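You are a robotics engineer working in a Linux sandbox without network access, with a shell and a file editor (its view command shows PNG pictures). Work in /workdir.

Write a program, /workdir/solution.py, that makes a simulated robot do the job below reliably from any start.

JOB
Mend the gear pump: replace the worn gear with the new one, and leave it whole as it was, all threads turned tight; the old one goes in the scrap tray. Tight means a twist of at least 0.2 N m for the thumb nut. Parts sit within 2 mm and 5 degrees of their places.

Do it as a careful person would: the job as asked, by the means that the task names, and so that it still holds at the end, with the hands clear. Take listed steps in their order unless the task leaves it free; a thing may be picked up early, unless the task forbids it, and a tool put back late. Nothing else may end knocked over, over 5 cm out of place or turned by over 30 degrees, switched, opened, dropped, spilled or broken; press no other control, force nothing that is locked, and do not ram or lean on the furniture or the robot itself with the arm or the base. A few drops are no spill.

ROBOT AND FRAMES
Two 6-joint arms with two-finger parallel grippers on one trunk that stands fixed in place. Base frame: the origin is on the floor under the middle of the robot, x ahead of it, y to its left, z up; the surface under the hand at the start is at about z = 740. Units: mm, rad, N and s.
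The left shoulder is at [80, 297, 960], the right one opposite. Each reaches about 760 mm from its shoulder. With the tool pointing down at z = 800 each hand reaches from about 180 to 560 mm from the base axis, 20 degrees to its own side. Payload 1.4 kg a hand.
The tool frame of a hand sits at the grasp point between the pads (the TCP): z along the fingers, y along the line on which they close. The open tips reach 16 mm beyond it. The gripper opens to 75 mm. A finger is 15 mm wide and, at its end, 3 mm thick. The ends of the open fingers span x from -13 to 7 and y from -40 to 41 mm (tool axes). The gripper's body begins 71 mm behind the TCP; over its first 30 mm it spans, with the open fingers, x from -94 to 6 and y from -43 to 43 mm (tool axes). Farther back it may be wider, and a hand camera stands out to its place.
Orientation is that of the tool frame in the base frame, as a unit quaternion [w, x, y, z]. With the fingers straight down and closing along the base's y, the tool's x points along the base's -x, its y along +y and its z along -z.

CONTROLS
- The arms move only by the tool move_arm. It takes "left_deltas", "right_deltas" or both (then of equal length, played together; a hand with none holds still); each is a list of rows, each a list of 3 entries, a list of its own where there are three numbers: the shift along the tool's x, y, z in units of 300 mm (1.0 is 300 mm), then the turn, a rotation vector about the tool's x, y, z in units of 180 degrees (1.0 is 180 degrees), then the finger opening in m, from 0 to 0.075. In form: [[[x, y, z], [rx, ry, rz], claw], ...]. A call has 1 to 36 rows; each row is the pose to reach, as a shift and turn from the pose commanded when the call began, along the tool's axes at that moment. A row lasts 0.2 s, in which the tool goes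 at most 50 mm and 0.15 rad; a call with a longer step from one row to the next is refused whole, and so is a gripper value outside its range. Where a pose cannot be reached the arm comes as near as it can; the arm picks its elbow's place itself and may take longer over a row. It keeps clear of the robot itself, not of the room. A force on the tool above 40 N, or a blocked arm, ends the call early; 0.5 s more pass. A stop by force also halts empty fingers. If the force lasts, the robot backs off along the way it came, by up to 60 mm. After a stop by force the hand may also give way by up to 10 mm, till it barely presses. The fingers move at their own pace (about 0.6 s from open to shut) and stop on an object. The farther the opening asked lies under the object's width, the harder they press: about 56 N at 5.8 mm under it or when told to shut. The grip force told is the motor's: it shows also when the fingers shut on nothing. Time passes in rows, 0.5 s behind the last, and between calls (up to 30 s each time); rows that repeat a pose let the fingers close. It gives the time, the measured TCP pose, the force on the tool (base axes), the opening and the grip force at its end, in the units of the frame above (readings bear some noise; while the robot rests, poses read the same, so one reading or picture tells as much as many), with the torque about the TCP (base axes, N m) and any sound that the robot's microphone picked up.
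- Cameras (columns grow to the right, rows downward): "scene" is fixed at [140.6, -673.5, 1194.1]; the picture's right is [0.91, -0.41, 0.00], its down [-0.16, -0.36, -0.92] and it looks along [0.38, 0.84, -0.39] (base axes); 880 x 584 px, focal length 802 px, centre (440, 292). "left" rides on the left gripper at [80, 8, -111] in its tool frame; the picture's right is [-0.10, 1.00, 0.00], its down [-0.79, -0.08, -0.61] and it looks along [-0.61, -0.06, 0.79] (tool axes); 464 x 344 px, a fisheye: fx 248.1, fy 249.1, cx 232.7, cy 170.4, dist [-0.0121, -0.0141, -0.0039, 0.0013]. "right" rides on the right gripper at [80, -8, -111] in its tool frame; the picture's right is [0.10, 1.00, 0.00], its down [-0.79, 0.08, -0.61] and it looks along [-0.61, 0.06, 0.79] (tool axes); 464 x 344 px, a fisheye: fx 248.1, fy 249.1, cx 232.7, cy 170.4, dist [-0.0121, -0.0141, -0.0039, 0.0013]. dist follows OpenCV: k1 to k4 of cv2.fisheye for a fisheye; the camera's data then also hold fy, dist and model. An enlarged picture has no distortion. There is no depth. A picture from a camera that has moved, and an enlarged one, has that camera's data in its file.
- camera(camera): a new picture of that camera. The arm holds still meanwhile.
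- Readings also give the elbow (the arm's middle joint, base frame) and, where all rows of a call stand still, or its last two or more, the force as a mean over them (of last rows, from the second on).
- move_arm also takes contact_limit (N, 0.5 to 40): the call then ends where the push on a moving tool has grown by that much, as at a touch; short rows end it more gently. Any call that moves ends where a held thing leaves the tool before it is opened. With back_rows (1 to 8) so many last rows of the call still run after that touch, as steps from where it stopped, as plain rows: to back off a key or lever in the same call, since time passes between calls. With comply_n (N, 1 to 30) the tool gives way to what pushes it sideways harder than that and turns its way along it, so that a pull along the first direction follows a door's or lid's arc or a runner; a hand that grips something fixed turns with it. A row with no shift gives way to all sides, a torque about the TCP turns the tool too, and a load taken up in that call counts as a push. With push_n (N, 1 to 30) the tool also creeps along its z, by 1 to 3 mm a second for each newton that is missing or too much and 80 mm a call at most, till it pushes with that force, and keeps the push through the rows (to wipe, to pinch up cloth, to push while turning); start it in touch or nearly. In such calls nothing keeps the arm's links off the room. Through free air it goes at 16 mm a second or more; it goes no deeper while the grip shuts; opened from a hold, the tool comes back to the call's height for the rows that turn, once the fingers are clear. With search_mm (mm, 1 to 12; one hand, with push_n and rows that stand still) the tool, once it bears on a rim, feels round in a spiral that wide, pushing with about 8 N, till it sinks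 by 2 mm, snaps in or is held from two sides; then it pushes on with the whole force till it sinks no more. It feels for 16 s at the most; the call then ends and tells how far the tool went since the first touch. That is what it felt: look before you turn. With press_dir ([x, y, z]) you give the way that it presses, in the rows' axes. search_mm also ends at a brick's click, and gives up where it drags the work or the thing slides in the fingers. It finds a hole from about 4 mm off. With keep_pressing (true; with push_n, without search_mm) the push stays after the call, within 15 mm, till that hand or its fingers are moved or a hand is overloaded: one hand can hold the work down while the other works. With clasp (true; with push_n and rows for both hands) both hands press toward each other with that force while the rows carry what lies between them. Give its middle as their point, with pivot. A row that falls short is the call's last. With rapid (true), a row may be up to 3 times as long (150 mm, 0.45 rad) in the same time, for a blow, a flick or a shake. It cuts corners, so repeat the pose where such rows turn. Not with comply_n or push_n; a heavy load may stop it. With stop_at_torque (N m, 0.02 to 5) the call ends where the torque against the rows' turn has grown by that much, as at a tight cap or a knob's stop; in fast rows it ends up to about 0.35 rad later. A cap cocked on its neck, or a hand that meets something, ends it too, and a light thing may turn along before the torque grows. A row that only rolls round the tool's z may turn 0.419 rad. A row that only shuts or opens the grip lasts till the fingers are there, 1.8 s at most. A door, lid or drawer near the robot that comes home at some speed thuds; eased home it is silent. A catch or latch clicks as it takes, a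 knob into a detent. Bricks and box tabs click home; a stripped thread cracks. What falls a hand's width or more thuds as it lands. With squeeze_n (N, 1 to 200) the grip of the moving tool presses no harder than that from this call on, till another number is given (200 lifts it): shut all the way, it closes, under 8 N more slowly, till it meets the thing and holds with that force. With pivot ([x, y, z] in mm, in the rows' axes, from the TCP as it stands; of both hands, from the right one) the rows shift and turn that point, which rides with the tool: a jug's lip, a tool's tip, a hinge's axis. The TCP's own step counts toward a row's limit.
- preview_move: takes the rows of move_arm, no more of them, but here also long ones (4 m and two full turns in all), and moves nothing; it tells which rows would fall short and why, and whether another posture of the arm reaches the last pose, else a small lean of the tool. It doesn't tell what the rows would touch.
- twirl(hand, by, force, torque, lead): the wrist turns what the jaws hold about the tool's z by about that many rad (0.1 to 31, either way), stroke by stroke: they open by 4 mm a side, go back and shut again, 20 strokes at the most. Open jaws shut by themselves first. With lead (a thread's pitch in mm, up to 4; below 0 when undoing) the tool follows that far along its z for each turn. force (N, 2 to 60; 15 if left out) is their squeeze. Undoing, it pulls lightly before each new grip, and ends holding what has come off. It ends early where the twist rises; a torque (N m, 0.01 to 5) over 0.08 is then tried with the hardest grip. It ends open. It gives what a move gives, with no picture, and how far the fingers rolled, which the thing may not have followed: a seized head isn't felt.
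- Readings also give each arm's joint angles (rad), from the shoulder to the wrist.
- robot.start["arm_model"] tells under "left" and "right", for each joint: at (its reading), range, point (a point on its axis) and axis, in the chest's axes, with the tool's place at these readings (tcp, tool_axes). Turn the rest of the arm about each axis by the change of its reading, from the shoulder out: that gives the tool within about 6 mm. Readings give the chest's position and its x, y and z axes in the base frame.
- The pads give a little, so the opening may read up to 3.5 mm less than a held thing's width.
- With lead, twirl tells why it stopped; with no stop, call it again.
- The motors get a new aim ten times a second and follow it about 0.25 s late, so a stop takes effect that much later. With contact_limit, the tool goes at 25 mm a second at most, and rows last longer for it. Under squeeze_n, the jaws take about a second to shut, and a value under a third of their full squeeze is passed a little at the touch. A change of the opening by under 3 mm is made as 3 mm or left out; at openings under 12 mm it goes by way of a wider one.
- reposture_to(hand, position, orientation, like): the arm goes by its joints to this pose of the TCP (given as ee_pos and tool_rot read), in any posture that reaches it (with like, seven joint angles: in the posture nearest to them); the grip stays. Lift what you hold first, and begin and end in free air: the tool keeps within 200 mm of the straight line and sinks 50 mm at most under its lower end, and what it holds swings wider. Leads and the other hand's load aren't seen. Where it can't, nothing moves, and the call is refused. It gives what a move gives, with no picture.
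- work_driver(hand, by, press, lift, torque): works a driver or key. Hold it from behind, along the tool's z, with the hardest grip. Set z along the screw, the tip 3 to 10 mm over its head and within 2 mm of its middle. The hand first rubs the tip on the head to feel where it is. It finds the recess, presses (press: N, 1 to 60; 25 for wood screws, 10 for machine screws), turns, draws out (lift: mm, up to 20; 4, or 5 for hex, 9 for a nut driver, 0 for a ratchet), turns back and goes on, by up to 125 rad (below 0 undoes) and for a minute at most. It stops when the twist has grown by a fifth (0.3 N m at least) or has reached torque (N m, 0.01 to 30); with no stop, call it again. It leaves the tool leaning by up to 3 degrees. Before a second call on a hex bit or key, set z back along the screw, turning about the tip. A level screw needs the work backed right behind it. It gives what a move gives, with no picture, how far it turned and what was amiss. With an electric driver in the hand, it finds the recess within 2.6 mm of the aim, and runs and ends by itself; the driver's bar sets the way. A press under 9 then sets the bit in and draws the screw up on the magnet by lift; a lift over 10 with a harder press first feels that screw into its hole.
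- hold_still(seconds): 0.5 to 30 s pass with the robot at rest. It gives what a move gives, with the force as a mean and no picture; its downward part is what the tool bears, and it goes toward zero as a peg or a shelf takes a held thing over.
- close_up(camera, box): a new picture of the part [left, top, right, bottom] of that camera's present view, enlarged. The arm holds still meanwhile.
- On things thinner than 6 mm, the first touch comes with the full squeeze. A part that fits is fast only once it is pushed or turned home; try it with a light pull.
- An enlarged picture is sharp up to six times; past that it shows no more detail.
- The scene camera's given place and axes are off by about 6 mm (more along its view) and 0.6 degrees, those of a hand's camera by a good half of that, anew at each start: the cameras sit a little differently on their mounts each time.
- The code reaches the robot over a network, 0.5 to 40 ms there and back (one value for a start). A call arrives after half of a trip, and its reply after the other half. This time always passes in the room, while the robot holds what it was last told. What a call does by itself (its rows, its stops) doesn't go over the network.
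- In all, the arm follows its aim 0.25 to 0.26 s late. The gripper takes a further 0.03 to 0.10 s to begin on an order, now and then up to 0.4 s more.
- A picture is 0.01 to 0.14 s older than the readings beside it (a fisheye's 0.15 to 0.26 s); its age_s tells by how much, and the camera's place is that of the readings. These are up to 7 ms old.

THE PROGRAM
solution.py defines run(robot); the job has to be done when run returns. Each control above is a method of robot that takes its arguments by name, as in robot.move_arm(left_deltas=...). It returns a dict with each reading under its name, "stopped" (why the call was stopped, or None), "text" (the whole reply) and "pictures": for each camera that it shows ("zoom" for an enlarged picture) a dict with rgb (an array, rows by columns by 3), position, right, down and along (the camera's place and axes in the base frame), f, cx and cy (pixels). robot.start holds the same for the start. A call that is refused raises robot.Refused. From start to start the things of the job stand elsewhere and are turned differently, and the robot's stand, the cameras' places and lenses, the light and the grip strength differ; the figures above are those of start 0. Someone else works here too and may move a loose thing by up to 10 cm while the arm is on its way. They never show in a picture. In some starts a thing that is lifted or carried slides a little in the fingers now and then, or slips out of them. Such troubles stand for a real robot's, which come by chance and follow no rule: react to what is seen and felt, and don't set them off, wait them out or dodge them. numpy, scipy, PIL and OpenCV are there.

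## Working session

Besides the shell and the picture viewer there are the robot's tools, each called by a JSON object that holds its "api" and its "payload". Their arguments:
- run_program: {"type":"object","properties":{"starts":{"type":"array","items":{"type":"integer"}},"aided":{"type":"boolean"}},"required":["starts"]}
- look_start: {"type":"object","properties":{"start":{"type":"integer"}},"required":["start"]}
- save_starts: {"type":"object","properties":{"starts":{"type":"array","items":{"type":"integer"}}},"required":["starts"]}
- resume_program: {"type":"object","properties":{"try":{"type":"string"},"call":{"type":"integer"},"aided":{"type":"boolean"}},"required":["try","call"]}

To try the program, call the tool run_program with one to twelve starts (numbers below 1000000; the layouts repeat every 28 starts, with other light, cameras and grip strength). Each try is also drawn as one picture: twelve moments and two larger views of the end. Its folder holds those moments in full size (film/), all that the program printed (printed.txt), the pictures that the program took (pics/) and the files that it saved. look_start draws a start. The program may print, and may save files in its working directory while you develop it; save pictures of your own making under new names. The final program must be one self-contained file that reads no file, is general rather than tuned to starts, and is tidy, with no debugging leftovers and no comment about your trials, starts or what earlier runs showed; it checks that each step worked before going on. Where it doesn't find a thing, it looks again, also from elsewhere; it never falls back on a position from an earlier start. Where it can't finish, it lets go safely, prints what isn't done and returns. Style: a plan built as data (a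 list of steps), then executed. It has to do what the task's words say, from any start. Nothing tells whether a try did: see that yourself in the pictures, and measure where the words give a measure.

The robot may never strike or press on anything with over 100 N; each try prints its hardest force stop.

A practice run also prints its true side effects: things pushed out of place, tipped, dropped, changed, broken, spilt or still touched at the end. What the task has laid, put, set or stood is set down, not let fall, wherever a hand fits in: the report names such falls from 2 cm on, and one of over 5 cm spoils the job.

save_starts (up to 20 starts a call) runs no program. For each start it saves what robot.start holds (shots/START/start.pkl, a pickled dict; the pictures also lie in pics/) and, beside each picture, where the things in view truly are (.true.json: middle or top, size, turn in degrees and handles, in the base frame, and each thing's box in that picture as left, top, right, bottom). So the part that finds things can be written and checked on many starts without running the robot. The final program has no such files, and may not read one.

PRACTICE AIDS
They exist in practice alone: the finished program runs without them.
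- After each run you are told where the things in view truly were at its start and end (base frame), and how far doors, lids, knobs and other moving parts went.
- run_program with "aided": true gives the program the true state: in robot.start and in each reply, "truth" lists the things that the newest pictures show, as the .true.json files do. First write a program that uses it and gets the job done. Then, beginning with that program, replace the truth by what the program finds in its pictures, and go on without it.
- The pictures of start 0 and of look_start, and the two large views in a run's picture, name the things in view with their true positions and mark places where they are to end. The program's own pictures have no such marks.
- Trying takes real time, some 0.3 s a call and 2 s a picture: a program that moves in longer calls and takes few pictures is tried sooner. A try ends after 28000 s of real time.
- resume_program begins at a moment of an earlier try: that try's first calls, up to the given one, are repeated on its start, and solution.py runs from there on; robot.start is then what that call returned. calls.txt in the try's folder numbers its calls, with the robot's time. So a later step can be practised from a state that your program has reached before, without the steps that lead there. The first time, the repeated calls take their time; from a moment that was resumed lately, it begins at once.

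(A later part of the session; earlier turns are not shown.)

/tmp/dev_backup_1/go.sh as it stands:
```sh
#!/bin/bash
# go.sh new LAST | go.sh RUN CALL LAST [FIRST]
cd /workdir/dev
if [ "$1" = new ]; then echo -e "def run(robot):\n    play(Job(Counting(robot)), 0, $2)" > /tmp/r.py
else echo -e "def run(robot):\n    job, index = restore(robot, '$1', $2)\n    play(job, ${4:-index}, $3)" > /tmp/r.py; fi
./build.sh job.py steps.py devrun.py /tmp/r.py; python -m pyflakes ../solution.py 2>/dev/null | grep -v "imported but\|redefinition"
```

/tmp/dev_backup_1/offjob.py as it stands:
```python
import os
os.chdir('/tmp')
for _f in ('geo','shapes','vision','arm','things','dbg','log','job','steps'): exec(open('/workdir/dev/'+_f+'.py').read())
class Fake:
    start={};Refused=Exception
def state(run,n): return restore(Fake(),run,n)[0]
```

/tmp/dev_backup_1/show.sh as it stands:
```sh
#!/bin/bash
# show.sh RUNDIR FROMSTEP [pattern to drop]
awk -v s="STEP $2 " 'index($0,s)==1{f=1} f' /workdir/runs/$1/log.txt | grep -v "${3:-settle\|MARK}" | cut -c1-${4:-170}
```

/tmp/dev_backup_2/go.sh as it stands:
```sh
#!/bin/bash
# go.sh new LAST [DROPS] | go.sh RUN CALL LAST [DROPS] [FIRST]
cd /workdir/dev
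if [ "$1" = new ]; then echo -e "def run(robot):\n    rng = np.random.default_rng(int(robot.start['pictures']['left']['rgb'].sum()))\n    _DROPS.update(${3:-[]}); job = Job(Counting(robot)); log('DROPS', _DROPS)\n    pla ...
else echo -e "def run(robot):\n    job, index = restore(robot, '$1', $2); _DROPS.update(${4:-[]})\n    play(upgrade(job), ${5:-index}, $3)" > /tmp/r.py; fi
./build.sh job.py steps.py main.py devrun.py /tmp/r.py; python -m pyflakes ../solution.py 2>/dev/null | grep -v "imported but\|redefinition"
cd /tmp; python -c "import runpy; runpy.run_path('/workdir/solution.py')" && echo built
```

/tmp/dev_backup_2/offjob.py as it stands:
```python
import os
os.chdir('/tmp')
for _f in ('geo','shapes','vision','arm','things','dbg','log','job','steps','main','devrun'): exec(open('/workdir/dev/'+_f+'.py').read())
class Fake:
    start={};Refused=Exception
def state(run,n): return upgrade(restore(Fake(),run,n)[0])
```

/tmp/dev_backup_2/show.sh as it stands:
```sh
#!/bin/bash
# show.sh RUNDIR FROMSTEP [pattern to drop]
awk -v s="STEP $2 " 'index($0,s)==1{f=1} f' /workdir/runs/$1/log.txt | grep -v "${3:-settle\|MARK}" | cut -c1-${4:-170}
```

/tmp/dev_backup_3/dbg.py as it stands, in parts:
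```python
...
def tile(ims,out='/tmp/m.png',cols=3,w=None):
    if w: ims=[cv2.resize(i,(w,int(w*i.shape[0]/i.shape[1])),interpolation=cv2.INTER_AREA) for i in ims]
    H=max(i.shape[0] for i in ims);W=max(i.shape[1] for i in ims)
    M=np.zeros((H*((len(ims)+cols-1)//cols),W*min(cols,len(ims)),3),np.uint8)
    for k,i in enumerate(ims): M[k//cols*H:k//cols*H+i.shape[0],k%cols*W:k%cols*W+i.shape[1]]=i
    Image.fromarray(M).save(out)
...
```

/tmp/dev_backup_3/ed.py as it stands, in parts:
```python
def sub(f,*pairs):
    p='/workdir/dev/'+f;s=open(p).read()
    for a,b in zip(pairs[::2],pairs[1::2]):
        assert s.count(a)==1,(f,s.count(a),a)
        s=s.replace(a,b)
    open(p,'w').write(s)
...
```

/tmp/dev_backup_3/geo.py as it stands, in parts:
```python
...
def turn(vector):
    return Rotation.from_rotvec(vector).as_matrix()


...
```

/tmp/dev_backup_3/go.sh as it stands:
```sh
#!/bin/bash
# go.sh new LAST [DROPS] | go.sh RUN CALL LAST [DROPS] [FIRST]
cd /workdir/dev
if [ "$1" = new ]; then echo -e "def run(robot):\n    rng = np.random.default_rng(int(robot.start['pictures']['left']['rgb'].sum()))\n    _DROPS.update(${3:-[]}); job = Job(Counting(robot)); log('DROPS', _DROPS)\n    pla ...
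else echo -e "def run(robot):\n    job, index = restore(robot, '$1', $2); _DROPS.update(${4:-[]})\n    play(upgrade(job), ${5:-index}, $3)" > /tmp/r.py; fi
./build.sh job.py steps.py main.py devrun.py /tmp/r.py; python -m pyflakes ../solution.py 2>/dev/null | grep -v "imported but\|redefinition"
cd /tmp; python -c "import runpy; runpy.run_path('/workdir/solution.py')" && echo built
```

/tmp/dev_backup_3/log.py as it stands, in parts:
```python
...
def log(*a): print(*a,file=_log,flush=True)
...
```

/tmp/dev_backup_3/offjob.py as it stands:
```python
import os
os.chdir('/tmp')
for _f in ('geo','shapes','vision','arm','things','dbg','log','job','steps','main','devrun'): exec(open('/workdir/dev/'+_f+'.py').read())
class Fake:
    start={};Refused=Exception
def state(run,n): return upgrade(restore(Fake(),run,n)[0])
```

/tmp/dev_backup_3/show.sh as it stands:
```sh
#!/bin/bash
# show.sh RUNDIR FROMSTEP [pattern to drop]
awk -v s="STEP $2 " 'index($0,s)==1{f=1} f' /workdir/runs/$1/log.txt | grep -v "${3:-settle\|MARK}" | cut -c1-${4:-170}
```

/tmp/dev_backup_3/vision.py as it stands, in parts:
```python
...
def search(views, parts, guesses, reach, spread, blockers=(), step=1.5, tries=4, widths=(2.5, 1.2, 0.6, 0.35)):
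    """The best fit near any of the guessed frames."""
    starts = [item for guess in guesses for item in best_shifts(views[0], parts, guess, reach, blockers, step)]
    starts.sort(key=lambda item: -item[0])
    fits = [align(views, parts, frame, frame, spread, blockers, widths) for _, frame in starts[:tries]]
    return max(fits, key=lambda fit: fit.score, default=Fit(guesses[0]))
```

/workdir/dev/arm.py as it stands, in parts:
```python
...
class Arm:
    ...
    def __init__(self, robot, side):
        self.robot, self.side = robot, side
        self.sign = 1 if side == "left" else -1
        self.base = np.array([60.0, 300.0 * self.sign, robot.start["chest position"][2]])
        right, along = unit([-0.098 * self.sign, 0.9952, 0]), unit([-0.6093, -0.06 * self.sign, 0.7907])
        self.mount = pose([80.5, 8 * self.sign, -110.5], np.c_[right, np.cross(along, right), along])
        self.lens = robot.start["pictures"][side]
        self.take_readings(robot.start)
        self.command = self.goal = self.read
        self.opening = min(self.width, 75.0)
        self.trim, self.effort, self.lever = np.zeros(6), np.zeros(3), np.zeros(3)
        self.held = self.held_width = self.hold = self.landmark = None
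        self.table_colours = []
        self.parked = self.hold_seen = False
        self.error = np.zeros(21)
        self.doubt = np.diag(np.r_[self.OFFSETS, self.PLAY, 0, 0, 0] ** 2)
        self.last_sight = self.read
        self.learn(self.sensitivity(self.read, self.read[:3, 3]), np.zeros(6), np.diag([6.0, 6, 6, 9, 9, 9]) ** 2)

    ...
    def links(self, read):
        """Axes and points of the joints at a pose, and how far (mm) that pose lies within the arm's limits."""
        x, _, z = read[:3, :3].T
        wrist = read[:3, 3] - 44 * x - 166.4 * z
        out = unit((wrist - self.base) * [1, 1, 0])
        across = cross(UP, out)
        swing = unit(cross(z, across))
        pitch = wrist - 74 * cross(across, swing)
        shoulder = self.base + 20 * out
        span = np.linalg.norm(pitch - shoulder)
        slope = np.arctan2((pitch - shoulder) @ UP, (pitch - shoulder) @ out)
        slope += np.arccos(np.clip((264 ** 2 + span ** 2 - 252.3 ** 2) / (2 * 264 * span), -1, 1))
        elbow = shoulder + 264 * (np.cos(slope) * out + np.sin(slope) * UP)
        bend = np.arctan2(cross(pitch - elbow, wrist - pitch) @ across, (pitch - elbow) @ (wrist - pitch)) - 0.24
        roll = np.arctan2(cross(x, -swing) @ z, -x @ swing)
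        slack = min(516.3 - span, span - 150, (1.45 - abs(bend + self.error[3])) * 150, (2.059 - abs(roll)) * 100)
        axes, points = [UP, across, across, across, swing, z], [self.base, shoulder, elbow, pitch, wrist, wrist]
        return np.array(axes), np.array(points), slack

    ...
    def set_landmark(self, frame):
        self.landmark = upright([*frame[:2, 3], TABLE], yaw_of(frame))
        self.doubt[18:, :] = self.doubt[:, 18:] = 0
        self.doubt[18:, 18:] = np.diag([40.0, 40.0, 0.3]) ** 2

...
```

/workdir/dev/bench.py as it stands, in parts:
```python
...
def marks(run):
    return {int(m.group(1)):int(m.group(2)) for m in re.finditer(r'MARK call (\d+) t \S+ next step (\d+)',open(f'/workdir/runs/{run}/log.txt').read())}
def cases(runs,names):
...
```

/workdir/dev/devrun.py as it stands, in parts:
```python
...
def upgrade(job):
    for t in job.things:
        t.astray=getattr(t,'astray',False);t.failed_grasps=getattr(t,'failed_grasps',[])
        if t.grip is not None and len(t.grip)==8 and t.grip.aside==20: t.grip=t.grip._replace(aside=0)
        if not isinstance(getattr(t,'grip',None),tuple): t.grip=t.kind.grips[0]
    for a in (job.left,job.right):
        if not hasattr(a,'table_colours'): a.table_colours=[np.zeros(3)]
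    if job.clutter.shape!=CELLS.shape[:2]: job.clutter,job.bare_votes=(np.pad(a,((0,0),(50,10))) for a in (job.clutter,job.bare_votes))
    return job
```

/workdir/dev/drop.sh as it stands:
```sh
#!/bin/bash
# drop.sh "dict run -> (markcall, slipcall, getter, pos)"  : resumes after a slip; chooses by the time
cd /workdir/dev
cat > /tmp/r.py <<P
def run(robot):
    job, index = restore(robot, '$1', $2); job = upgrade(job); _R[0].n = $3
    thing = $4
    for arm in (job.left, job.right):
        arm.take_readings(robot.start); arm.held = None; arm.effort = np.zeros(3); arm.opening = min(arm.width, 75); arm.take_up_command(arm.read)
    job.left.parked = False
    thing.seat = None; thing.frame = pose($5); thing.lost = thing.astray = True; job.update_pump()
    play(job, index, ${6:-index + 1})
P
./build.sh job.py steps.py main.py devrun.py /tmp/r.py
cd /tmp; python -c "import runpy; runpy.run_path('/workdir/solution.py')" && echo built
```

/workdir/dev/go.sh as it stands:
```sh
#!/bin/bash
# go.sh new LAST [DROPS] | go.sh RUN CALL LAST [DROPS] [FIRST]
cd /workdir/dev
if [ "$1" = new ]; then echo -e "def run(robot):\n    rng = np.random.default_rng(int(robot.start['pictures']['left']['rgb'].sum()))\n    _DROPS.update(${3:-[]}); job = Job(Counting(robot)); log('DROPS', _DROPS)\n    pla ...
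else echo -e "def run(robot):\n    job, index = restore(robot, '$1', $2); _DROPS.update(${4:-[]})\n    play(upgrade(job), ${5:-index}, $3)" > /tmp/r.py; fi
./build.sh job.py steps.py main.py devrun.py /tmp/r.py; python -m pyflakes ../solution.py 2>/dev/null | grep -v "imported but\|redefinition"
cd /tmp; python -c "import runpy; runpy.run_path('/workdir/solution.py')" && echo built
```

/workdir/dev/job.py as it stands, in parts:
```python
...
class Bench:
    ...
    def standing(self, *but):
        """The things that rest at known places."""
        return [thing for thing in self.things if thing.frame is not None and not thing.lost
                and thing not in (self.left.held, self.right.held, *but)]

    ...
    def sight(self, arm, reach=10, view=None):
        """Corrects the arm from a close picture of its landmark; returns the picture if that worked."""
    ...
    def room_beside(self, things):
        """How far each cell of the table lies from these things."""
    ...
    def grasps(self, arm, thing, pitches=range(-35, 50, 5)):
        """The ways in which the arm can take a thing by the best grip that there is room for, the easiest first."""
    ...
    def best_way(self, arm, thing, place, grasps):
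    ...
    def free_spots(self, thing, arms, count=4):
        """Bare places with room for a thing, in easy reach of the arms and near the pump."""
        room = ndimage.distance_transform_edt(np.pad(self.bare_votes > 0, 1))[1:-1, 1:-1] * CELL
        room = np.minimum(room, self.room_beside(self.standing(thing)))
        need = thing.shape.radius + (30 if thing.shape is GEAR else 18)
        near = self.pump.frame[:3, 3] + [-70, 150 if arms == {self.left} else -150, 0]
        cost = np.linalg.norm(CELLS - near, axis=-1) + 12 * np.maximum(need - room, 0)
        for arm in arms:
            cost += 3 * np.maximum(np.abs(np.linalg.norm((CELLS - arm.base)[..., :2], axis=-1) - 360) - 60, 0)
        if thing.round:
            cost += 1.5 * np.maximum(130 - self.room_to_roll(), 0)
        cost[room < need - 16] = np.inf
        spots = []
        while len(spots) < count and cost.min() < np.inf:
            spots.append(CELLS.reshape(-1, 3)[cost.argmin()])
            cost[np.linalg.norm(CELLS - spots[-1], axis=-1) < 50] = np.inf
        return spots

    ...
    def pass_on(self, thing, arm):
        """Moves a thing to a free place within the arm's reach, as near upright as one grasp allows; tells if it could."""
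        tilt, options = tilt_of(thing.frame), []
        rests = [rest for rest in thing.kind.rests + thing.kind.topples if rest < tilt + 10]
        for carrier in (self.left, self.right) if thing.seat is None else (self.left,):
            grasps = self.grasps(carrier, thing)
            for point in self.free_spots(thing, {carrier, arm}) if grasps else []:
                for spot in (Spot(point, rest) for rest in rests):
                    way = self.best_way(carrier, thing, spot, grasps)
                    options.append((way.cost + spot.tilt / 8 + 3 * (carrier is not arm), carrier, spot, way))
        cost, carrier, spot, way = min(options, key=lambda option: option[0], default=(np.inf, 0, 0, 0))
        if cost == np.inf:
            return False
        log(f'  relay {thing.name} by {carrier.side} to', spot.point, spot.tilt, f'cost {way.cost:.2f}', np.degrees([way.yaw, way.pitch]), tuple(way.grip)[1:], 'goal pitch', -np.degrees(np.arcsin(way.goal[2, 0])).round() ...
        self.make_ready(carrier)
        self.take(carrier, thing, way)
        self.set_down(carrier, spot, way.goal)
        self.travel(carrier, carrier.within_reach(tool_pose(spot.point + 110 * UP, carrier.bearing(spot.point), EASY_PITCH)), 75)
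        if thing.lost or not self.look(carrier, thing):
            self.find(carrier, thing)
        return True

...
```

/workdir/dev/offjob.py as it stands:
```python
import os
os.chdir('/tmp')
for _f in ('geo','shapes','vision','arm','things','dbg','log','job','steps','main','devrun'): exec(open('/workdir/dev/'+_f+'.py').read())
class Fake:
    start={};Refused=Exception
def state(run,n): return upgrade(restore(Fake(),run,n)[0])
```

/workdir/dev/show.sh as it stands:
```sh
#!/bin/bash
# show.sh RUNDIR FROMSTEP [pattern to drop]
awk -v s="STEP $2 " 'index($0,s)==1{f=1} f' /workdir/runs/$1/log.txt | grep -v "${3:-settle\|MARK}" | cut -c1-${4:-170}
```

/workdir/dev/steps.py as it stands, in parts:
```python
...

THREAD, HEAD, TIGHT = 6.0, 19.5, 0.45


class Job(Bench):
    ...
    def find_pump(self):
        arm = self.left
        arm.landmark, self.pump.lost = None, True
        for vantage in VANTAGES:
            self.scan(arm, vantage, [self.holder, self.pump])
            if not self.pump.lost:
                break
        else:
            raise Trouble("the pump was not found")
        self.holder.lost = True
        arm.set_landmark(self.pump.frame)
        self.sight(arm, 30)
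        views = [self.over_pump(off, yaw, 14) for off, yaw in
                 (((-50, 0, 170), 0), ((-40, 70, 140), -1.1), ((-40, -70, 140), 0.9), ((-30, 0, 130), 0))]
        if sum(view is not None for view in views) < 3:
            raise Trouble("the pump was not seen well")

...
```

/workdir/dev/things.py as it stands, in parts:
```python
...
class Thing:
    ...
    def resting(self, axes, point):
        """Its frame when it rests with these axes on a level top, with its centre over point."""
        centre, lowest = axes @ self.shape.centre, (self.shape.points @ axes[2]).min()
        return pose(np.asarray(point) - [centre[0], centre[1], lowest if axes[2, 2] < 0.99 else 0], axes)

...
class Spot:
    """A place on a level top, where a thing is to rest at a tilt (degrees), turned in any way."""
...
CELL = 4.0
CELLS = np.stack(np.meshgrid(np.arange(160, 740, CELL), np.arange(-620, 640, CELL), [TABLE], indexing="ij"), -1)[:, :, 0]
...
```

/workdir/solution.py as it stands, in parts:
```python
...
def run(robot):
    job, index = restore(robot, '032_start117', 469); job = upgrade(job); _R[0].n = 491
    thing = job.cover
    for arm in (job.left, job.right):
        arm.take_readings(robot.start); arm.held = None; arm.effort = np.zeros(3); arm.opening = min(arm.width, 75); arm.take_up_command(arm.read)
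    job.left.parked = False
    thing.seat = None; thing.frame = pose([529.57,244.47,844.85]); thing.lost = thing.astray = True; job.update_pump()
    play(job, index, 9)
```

View /tmp/m.png

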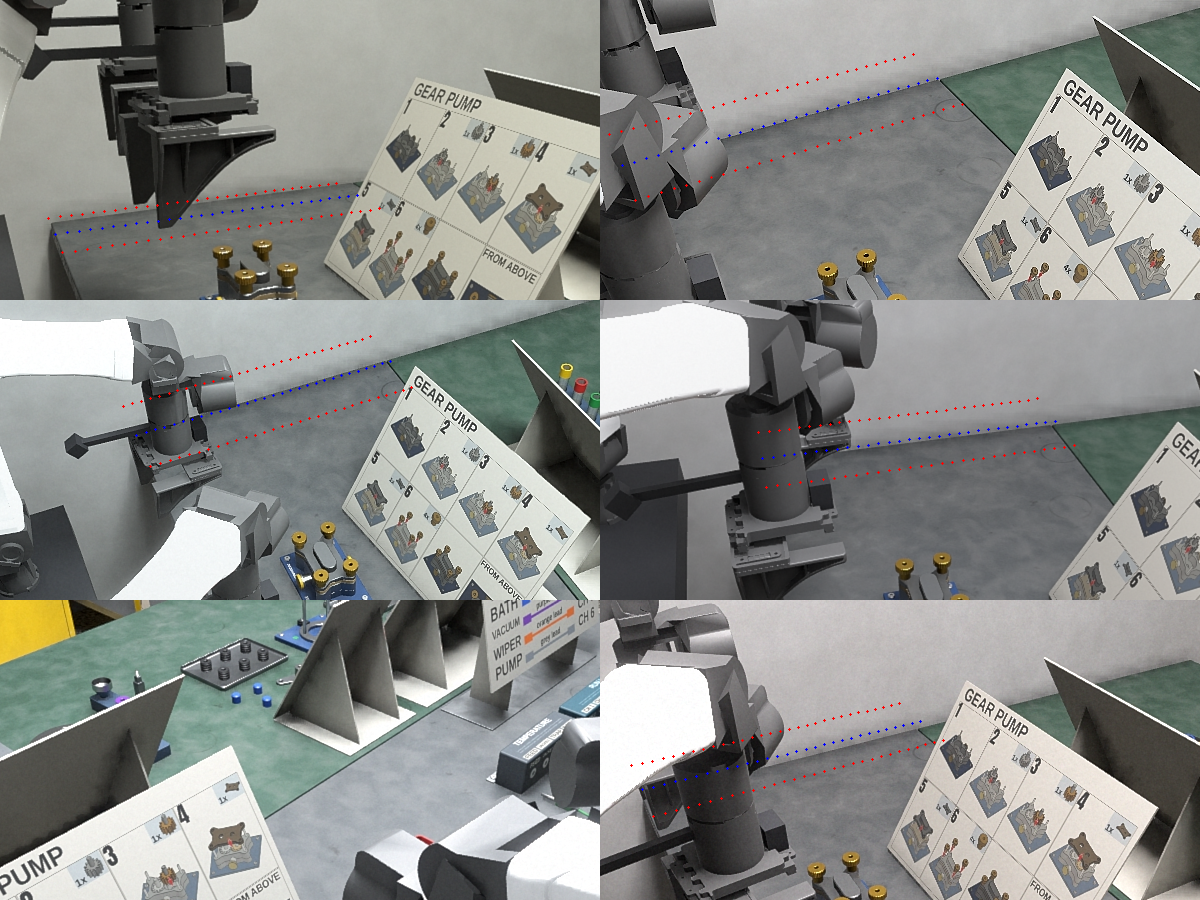

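```bash
cd /workdir; cat > /tmp/w2.py <<'E'
exec(open('/workdir/dev/offjob.py').read())
import glob,re
ims=[]
for d in sorted(glob.glob('/workdir/runs/03[02]_start*')):
    m=re.search(r'MARK call (\d+) t \S+ next step 3',open(d+'/log.txt').read())
    if not m: continue
    try: job=state(os.path.basename(d),int(m[1]))
    except Exception as e: print(d,e);continue
    b=job.bare_votes;im=np.uint8(np.dstack([(b<0)*200,(b>0)*160,job.clutter]))
    ix,iy=((job.pump.frame[:2,3]-CELLS[0,0,:2])/CELL).astype(int);im[ix-2:ix+3,iy-2:iy+3]=255
    im=np.ascontiguousarray(im[::-1,::-1][:,:200]);cv2.putText(im,d[-3:]+' %d'%job.pump.frame[1,3],(2,12),0,0.4,(255,255,255))
    ims.append(im)
tile(ims,cols=5,w=260)
E
python /tmp/w2.py
```

```text
(no output)
```

View /tmp/m.png

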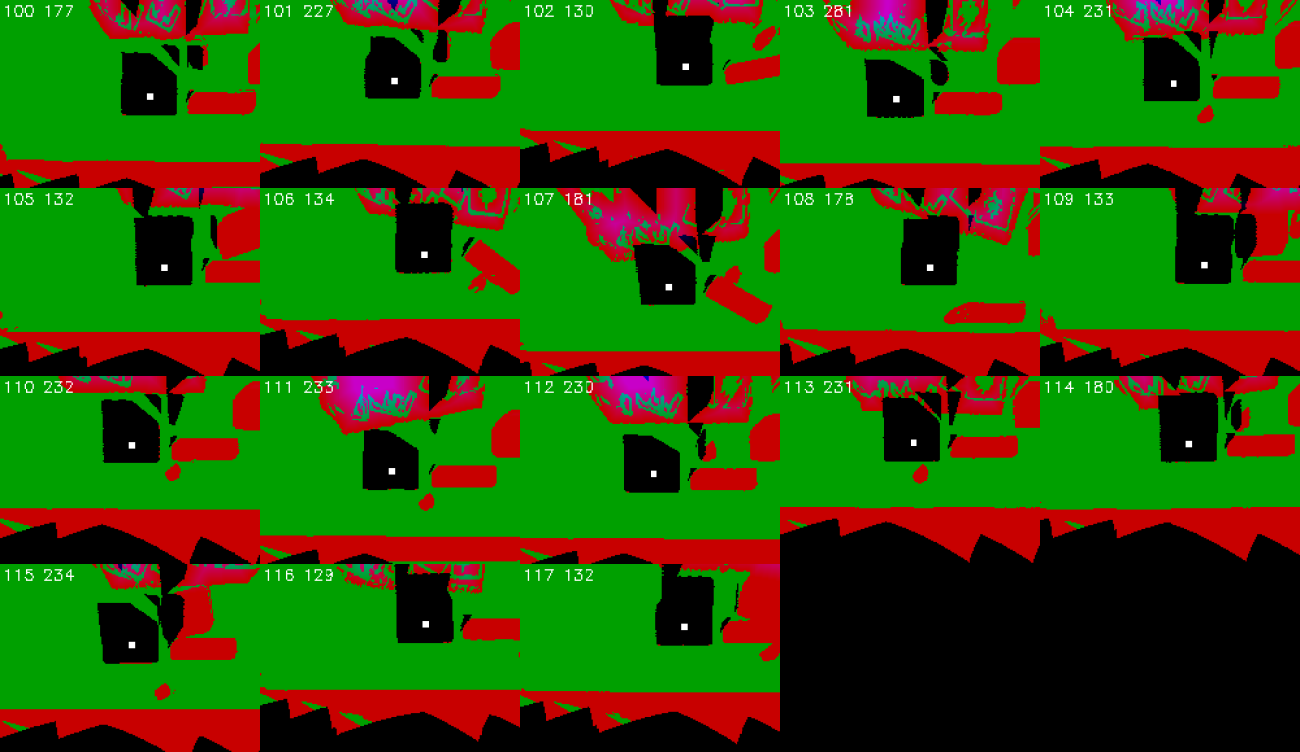

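```bash
cd /workdir/dev; cat ed.py; python - <<'E'
from ed import *
sub('arm.py','''        self.table_colours = []
''','''        self.table_colours, self.border = [], np.inf
''')
sub('arm.py','''        """Axes and points of the joints at a pose, and how far (mm) that pose lies within the arm's limits."""''',
'''        """Axes and points of the joints at a pose, and how far (mm) it lies within the arm's limits and its border in y."""''')
sub('arm.py','''        slack = min(516.3 - span, span - 150, (1.45 - abs(bend + self.error[3])) * 150, (2.059 - abs(roll)) * 100)
''','''        hand = read[1, 3] + max(0, 60 * x[1] - 111 * z[1], -65 * x[1] - 75 * z[1])
        slack = min(516.3 - span, span - 150, (1.45 - abs(bend + self.error[3])) * 150, (2.059 - abs(roll)) * 100,
                    self.border - 55 - max(hand, wrist[1], pitch[1]))
''')
sub('steps.py','''        arm.set_landmark(self.pump.frame)
        self.sight(arm, 30)
''','''        arm.set_landmark(self.pump.frame)
        arm.border = self.pump.frame[1, 3] + WORK_ZONE
        self.sight(arm, 30)
''')
sub('steps.py','''THREAD, HEAD, TIGHT = 6.0, 19.5, 0.45
''','''THREAD, HEAD, TIGHT = 6.0, 19.5, 0.45
WORK_ZONE = 480  # the arms and the parts keep within so many mm to the left of the pump
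''')
sub('job.py','''        room = np.minimum(room, self.room_beside(self.standing(thing)))
''','''        room = np.min([room, self.room_beside(self.standing(thing)), self.left.border - 20 - CELLS[..., 1]], 0)
''')
sub('devrun.py','''        if not hasattr(a,'table_colours')''','''        if not hasattr(a,'border'): a.border=job.pump.frame[1,3]+WORK_ZONE if a is job.left else np.inf
        if not hasattr(a,'table_colours')''')
E
cat > /tmp/f.py <<'E'
exec(open('/workdir/dev/offjob.py').read())
import time
job=state('038_start117',493);c=job.cover
for yaw in (115,60,0,90,150):
  for at in ((549,250),(400,60)):
    c.frame=c.resting(turn([0,0,np.radians(yaw)])@turn([0,np.pi,0]),[*at,740]);c.lost=False
    t=time.time();out=[]
    for carrier in (job.left,job.right):
        g=job.grasps(carrier,c)
        for p in job.free_spots(c,{carrier,job.left}) if g else []:
            for rest in (0,20,72,180):
                w=job.best_way(carrier,c,Spot(p,rest),g)
                if w.cost<np.inf: out.append((round(w.cost+rest/8,1),carrier.side,p[:2],rest,np.degrees([w.yaw,w.pitch]),round(-np.degrees(np.arcsin(w.goal[2,0])))))
    out.sort(key=lambda o:o[0]);print(yaw,at,round(time.time()-t,1),out[:2])
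E
python /tmp/f.py
```

```text
def sub(f,*pairs):
    p='/workdir/dev/'+f;s=open(p).read()
    for a,b in zip(pairs[::2],pairs[1::2]):
        assert s.count(a)==1,(f,s.count(a),a)
        s=s.replace(a,b)
    open(p,'w').write(s)
def between(f,a,b,new):
    p='/workdir/dev/'+f;s=open(p).read();assert s.count(a)==1,(f,s.count(a),a);i=s.index(a);j=s.index(b,i+1) if b else len(s)
    open(p,'w').write(s[:i]+new+s[j:])
115 (549, 250) 1.6 [(np.float64(23.7), 'left', array([564., 344.]), 180, array([24.98, 15.  ]), 15), (np.float64(23.8), 'left', array([588., 388.]), 180, array([24.98, 20.  ]), 20)]
115 (400, 60) 6.5 [(np.float64(16.7), 'right', array([ 428., -240.]), 72, array([24.98, 45.  ]), -63), (np.float64(16.8), 'right', array([416., -20.]), 72, array([24.98, 45.  ]), -63)]
60 (549, 250) 2.0 [(np.float64(23.5), 'left', array([564., 344.]), 180, array([-30.02,  20.  ]), 20), (np.float64(23.6), 'left', array([588., 388.]), 180, array([-30.02,  20.  ]), 20)]
60 (400, 60) 8.1 [(np.float64(17.3), 'right', array([ 468., -272.]), 72, array([-30.02,  45.  ]), -63), (np.float64(17.4), 'right', array([416., -20.]), 72, array([-30.02,  45.  ]), -63)]
0 (549, 250) 5.4 [(np.float64(20.3), 'left', array([608., 320.]), 72, array([-90.01,  45.  ]), -63), (np.float64(24.1), 'left', array([564., 344.]), 180, array([-90.01,  15.  ]), 15)]
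0 (400, 60) 5.7 [(np.float64(16.9), 'right', array([420., -72.]), 72, array([90.01, 45.  ]), -63), (np.float64(16.9), 'right', array([ 468., -272.]), 72, array([90.01, 45.  ]), -63)]
90 (549, 250) 2.6 [(np.float64(19.4), 'left', array([608., 320.]), 72, array([-0., 45.]), -63), (np.float64(23.6), 'left', array([564., 344.]), 180, array([ 0., 15.]), 15)]
90 (400, 60) 5.7 [(np.float64(16.9), 'right', array([ 468., -272.]), 72, array([ 0., 45.]), -63), (np.float64(17.0), 'right', array([416., -20.]), 72, array([ 0., 45.]), -63)]
150 (549, 250) 1.5 [(np.float64(24.2), 'left', array([564., 344.]), 180, array([59.99, 10.  ]), 10), (np.float64(24.4), 'left', array([536., 508.]), 180, array([59.99, 15.  ]), 15)]
150 (400, 60) 8.1 [(np.float64(16.7), 'right', array([ 468., -272.]), 72, array([59.99, 45.  ]), -63), (np.float64(16.8), 'right', array([420., -72.]), 72, array([59.99, 45.  ]), -63)]
```

```bash
cd /workdir/dev; python - <<'E'
from ed import *
sub('job.py','''            for point in self.free_spots(thing, {carrier, arm}) if grasps else []:
                for spot in (Spot(point, rest) for rest in rests):
''','''            for rest in rests if grasps else []:
                users = {carrier, arm} if rest < 150 else {self.left, self.right}
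                for spot in (Spot(point, rest) for point in self.free_spots(thing, users)):
''')
E
./drop.sh 032_start117 469 491 job.cover "[529.57,244.47,844.85]" 9; sed -i 's/    play(job, index, 9)/    play(job, index, 9); carry_out(job, _R[0], "x", lambda job: job.bring_near(job.left, job.cover, Seat(job.pump, pose([0, 0, COVER_SEAT]), 2 * np.pi), range(0, 35, 5)))/' ../solution.py
```

```text
built
```

{"api": "resume_program", "payload": {"try": "032_start117", "call": 491}}

```text
start 117: the program ran to its end; ended at 1138 s after 124 calls; force stops 0; side effects: none; picture: runs/039_start117/film.png
truly, at the start (base frame, mm): new gear middle [453.0, -130.0, 768.0], turned 123.0 degrees; beige wear plate middle [538.0, 130.0, 786.0], turned -90.0 degrees; pump cover middle [538.0, 130.0, 801.0], turned -90.0 degrees; thumb nut middle [511.0, 176.0, 810.0], turned -90.0 degrees; thumb nut middle [565.0, 176.0, 810.0], turned -90.0 degrees; thumb nut middle [511.0, 84.0, 810.0], turned -90.0 degrees; thumb nut middle [565.0, 84.0, 810.0], turned -90.0 degrees; scrap top [617.0, -112.0, 744.0], turned -101.0 degrees; gear holder middle [518.0, -90.0, 749.0], turned -90.0 degrees; scrap tray middle [617.0, -112.0, 754.0], turned -101.0 degrees
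truly, at the end (base frame, mm): 
While trying to take off the cover: the cover slipped out of the fingers.
```

```bash
cd /workdir/dev; ./show.sh $(ls ../runs | tail -1) 8 'settle\|MARK\|slide\|sight 0\|colour' 170 | head -70
```

```text
STEP 8 take off the cover call 493 t 958.4
  look cover False 0.12 403/403 at [432.62 614.84 740.02] tilt 7 yaw 97
  look cover True 0.67 287/286 at [547.4  249.   759.74] tilt 179 yaw 112
  fallen cover 0.56 1079 at [549.4  250.38 754.41] tilt 180
  relay cover by left to [588. 388. 740.] 72 cost 8.95 [-87.09  45.  ] (4, 56, 8, False, 14, 0, 20) goal pitch -63.0
  look cover True 0.73 196/199 at [549.9  248.08 761.36] tilt 180 yaw 114
  look cover True 0.67 185/187 at [550.28 247.37 761.61] tilt 180 yaw 15
  closed on cover w 55.7 F [-2.1  0.   0.1] [-0.12 -0.02  0.03]
  lifted [-0.6 -0.2 12.8 -0.2  0.4  0. ] [-0.3  0.  -5.5]
   STOP left stopped in row 8 (left hand): the held thing left the tool; the commanded pose is now the measured one
   SLIP cover at [569.31 297.73 819.08] since 9.6 from [550.28 247.37 761.61] call 539
TROUBLE the cover slipped out of the fingers
  look cover False 0.16 374/376 at [331.01 -18.15 740.39] tilt 4 yaw 0
  look cover False 0.27 196/195 at [317.07 -44.4  760.85] tilt 178 yaw 20
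  look cover True 0.68 277/277 at [558.02 296.81 760.06] tilt 179 yaw -14
  direct cover cost inf [0. 0.]
  relay cover by left to [416. -20. 740.] 180 cost 1.69 [85.6 15. ] (4, 56, 8, False, 14, 0, 20) goal pitch 15.0
  look cover True 0.74 271/271 at [560.44 293.95 761.65] tilt 179 yaw -75
  look cover True 0.76 246/247 at [560.43 293.91 761.69] tilt 179 yaw -101
  closed on cover w 55.7 F [-3.6  0.7  0.3] [-0.01 -0.11  0.  ]
  lifted [-3.6 -0.3  6.8  0.1  1.1 -0.2] [ 0.6  0.4 -5.5]
  held cover 0.72 188 moved [-0.5  0.   0.3  0.9  0.2  0. ] tilt 179.1 w 55.7
  down [-1.3  0.9  0.8  0.4 -0.  -0.1] [-2.   1.6  2.4]
  look cover True 0.61 284/283 at [415.22 -15.91 762.09] tilt 179 yaw 126
  direct cover cost inf [0. 0.]
  relay cover by left to [608. 320. 740.] 72 cost 8.69 [-34.49  45.  ] (4, 56, 8, False, 14, 0, 20) goal pitch -64.0
  look cover True 0.73 188/187 at [417.56 -20.51 760.44] tilt 180 yaw 159
  look cover True 0.69 182/183 at [417.58 -21.01 760.59] tilt 180 yaw 132
  closed on cover w 55.7 F [-0.2 -0.3  1.3] [ 0.13  0.09 -0.04]
  lifted [-7.9  6.3  4.9  2.   2.1 -0. ] [ 1.5 -0.8 -6.1]
  lifted [-8.8  7.3 11.9  2.1  2.3 -0.1] [ 0.6 -0.8 -6.9]
  held cover 0.71 143 moved [-0.  -0.1  0.1  0.6  0.2  0.2] tilt 69.7 w 55.7
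  down [1.5 1.6 5.1 0.6 2.1 0.7] [-3.8 -6.5  8.4]
  look cover False 0.15 224/224 at [333.5   52.54 761.45] tilt 178 yaw 8
  look cover True 0.73 403/403 at [589.4  357.83 739.07] tilt 2 yaw 23
  direct cover cost 5.18 [-66.58  30.  ]
```

```bash
cd /workdir/dev; ./drop.sh 030_start101 441 460 job.plate "[488.31,245.15,828.2]" 10
```

```text
built
```

{"api": "resume_program", "payload": {"try": "030_start101", "call": 460}}

```text
start 101: the program ran to its end; ended at 1072 s after 59 calls; force stops 0; side effects: none; picture: runs/040_start101/film.png
truly, at the start (base frame, mm): new gear middle [571.0, 81.0, 768.0], turned 83.0 degrees; beige wear plate middle [488.0, 230.0, 786.0], turned -90.0 degrees; pump cover middle [488.0, 230.0, 801.0], turned -90.0 degrees; thumb nut middle [461.0, 276.0, 810.0], turned -90.0 degrees; thumb nut middle [515.0, 276.0, 810.0], turned -90.0 degrees; thumb nut middle [461.0, 184.0, 810.0], turned -90.0 degrees; thumb nut middle [515.0, 184.0, 810.0], turned -90.0 degrees; scrap top [588.0, -150.0, 744.0], turned -90.0 degrees; gear holder middle [468.0, 10.0, 749.0], turned -90.0 degrees; scrap tray middle [588.0, -150.0, 754.0], turned -90.0 degrees
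truly, at the end (base frame, mm): steel gear middle [488.0, 248.0, 778.0], turned -90.0 degrees; new gear middle [571.0, 81.0, 768.0], turned 83.0 degrees; beige wear plate middle [440.0, 547.0, 744.0], turned 31.0 degrees; pump cover middle [359.0, 50.0, 751.0], turned -33.0 degrees; thumb nut middle [383.0, 372.0, 752.0], turned -138.0 degrees; thumb nut middle [457.0, 434.0, 752.0], turned -142.0 degrees; thumb nut middle [426.0, 395.0, 751.0], turned -110.0 degrees; thumb nut middle [386.0, 437.0, 752.0], turned 44.0 degrees; worn gear middle [488.0, 212.0, 778.0], turned -75.0 degrees; scrap top [588.0, -150.0, 744.0], turned -90.0 degrees; green lead middle [409.0, -488.0, 743.0]; green plug middle [527.0, -462.0, 747.0], turned -90.0 degrees; green plug middle [527.0, -514.0, 747.0], turned -90.0 degrees; yellow plug middle [524.0, -566.0, 747.0], turned -90.0 degrees
```

```bash
cd /workdir/dev; ./show.sh $(ls ../runs | tail -1) 9 'settle\|MARK\|slide\|sight 0\|colour' 170 | head -50
```

```text
STEP 9 take off the wear plate call 462 t 985.9
  fallen wear plate 0.50 1369 at [502.55 247.86 804.58] tilt 44
  relay wear plate by left to [448. 544. 740.] 20 cost 4.23 [-60.96  40.  ] (4, 56, 3, False, 0, 14, 20) goal pitch 40.0
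  look wear plate True 0.74 316/331 at [499.4  249.21 801.28] tilt 44 yaw 30
  look wear plate True 0.69 294/329 at [499.59 247.45 801.07] tilt 44 yaw 30
  closed on wear plate w 54.8 F [-1.1 -1.4  0.9] [ 0.03  0.12 -0.04]
  lifted [ 0.2 -0.3  7.3 -0.2  0.2 -0.1] [ 1.3 -0.3 -1.6]
  held wear plate 0.70 289 moved [-0.5 -0.3 -0.3  0.4 -0.8 -2.1] tilt 21.4 w 54.8
  down [ 0.8  0.4 -0.2  0.4 -0.2  0. ] [-4.6 -1.3  2.5]
  look wear plate True 0.85 351/351 at [443.03 547.06 738.98] tilt 1 yaw 120
```

```bash
cd /workdir/dev; ./go.sh new 25 "{s: int(rng.integers(1, 30 if s >= 12 else 9)) for s in (4,5,6,7,8,9,11,12,13,14,15,16,17,18,19) if rng.random() < 0.2}"
```

```text
built
```

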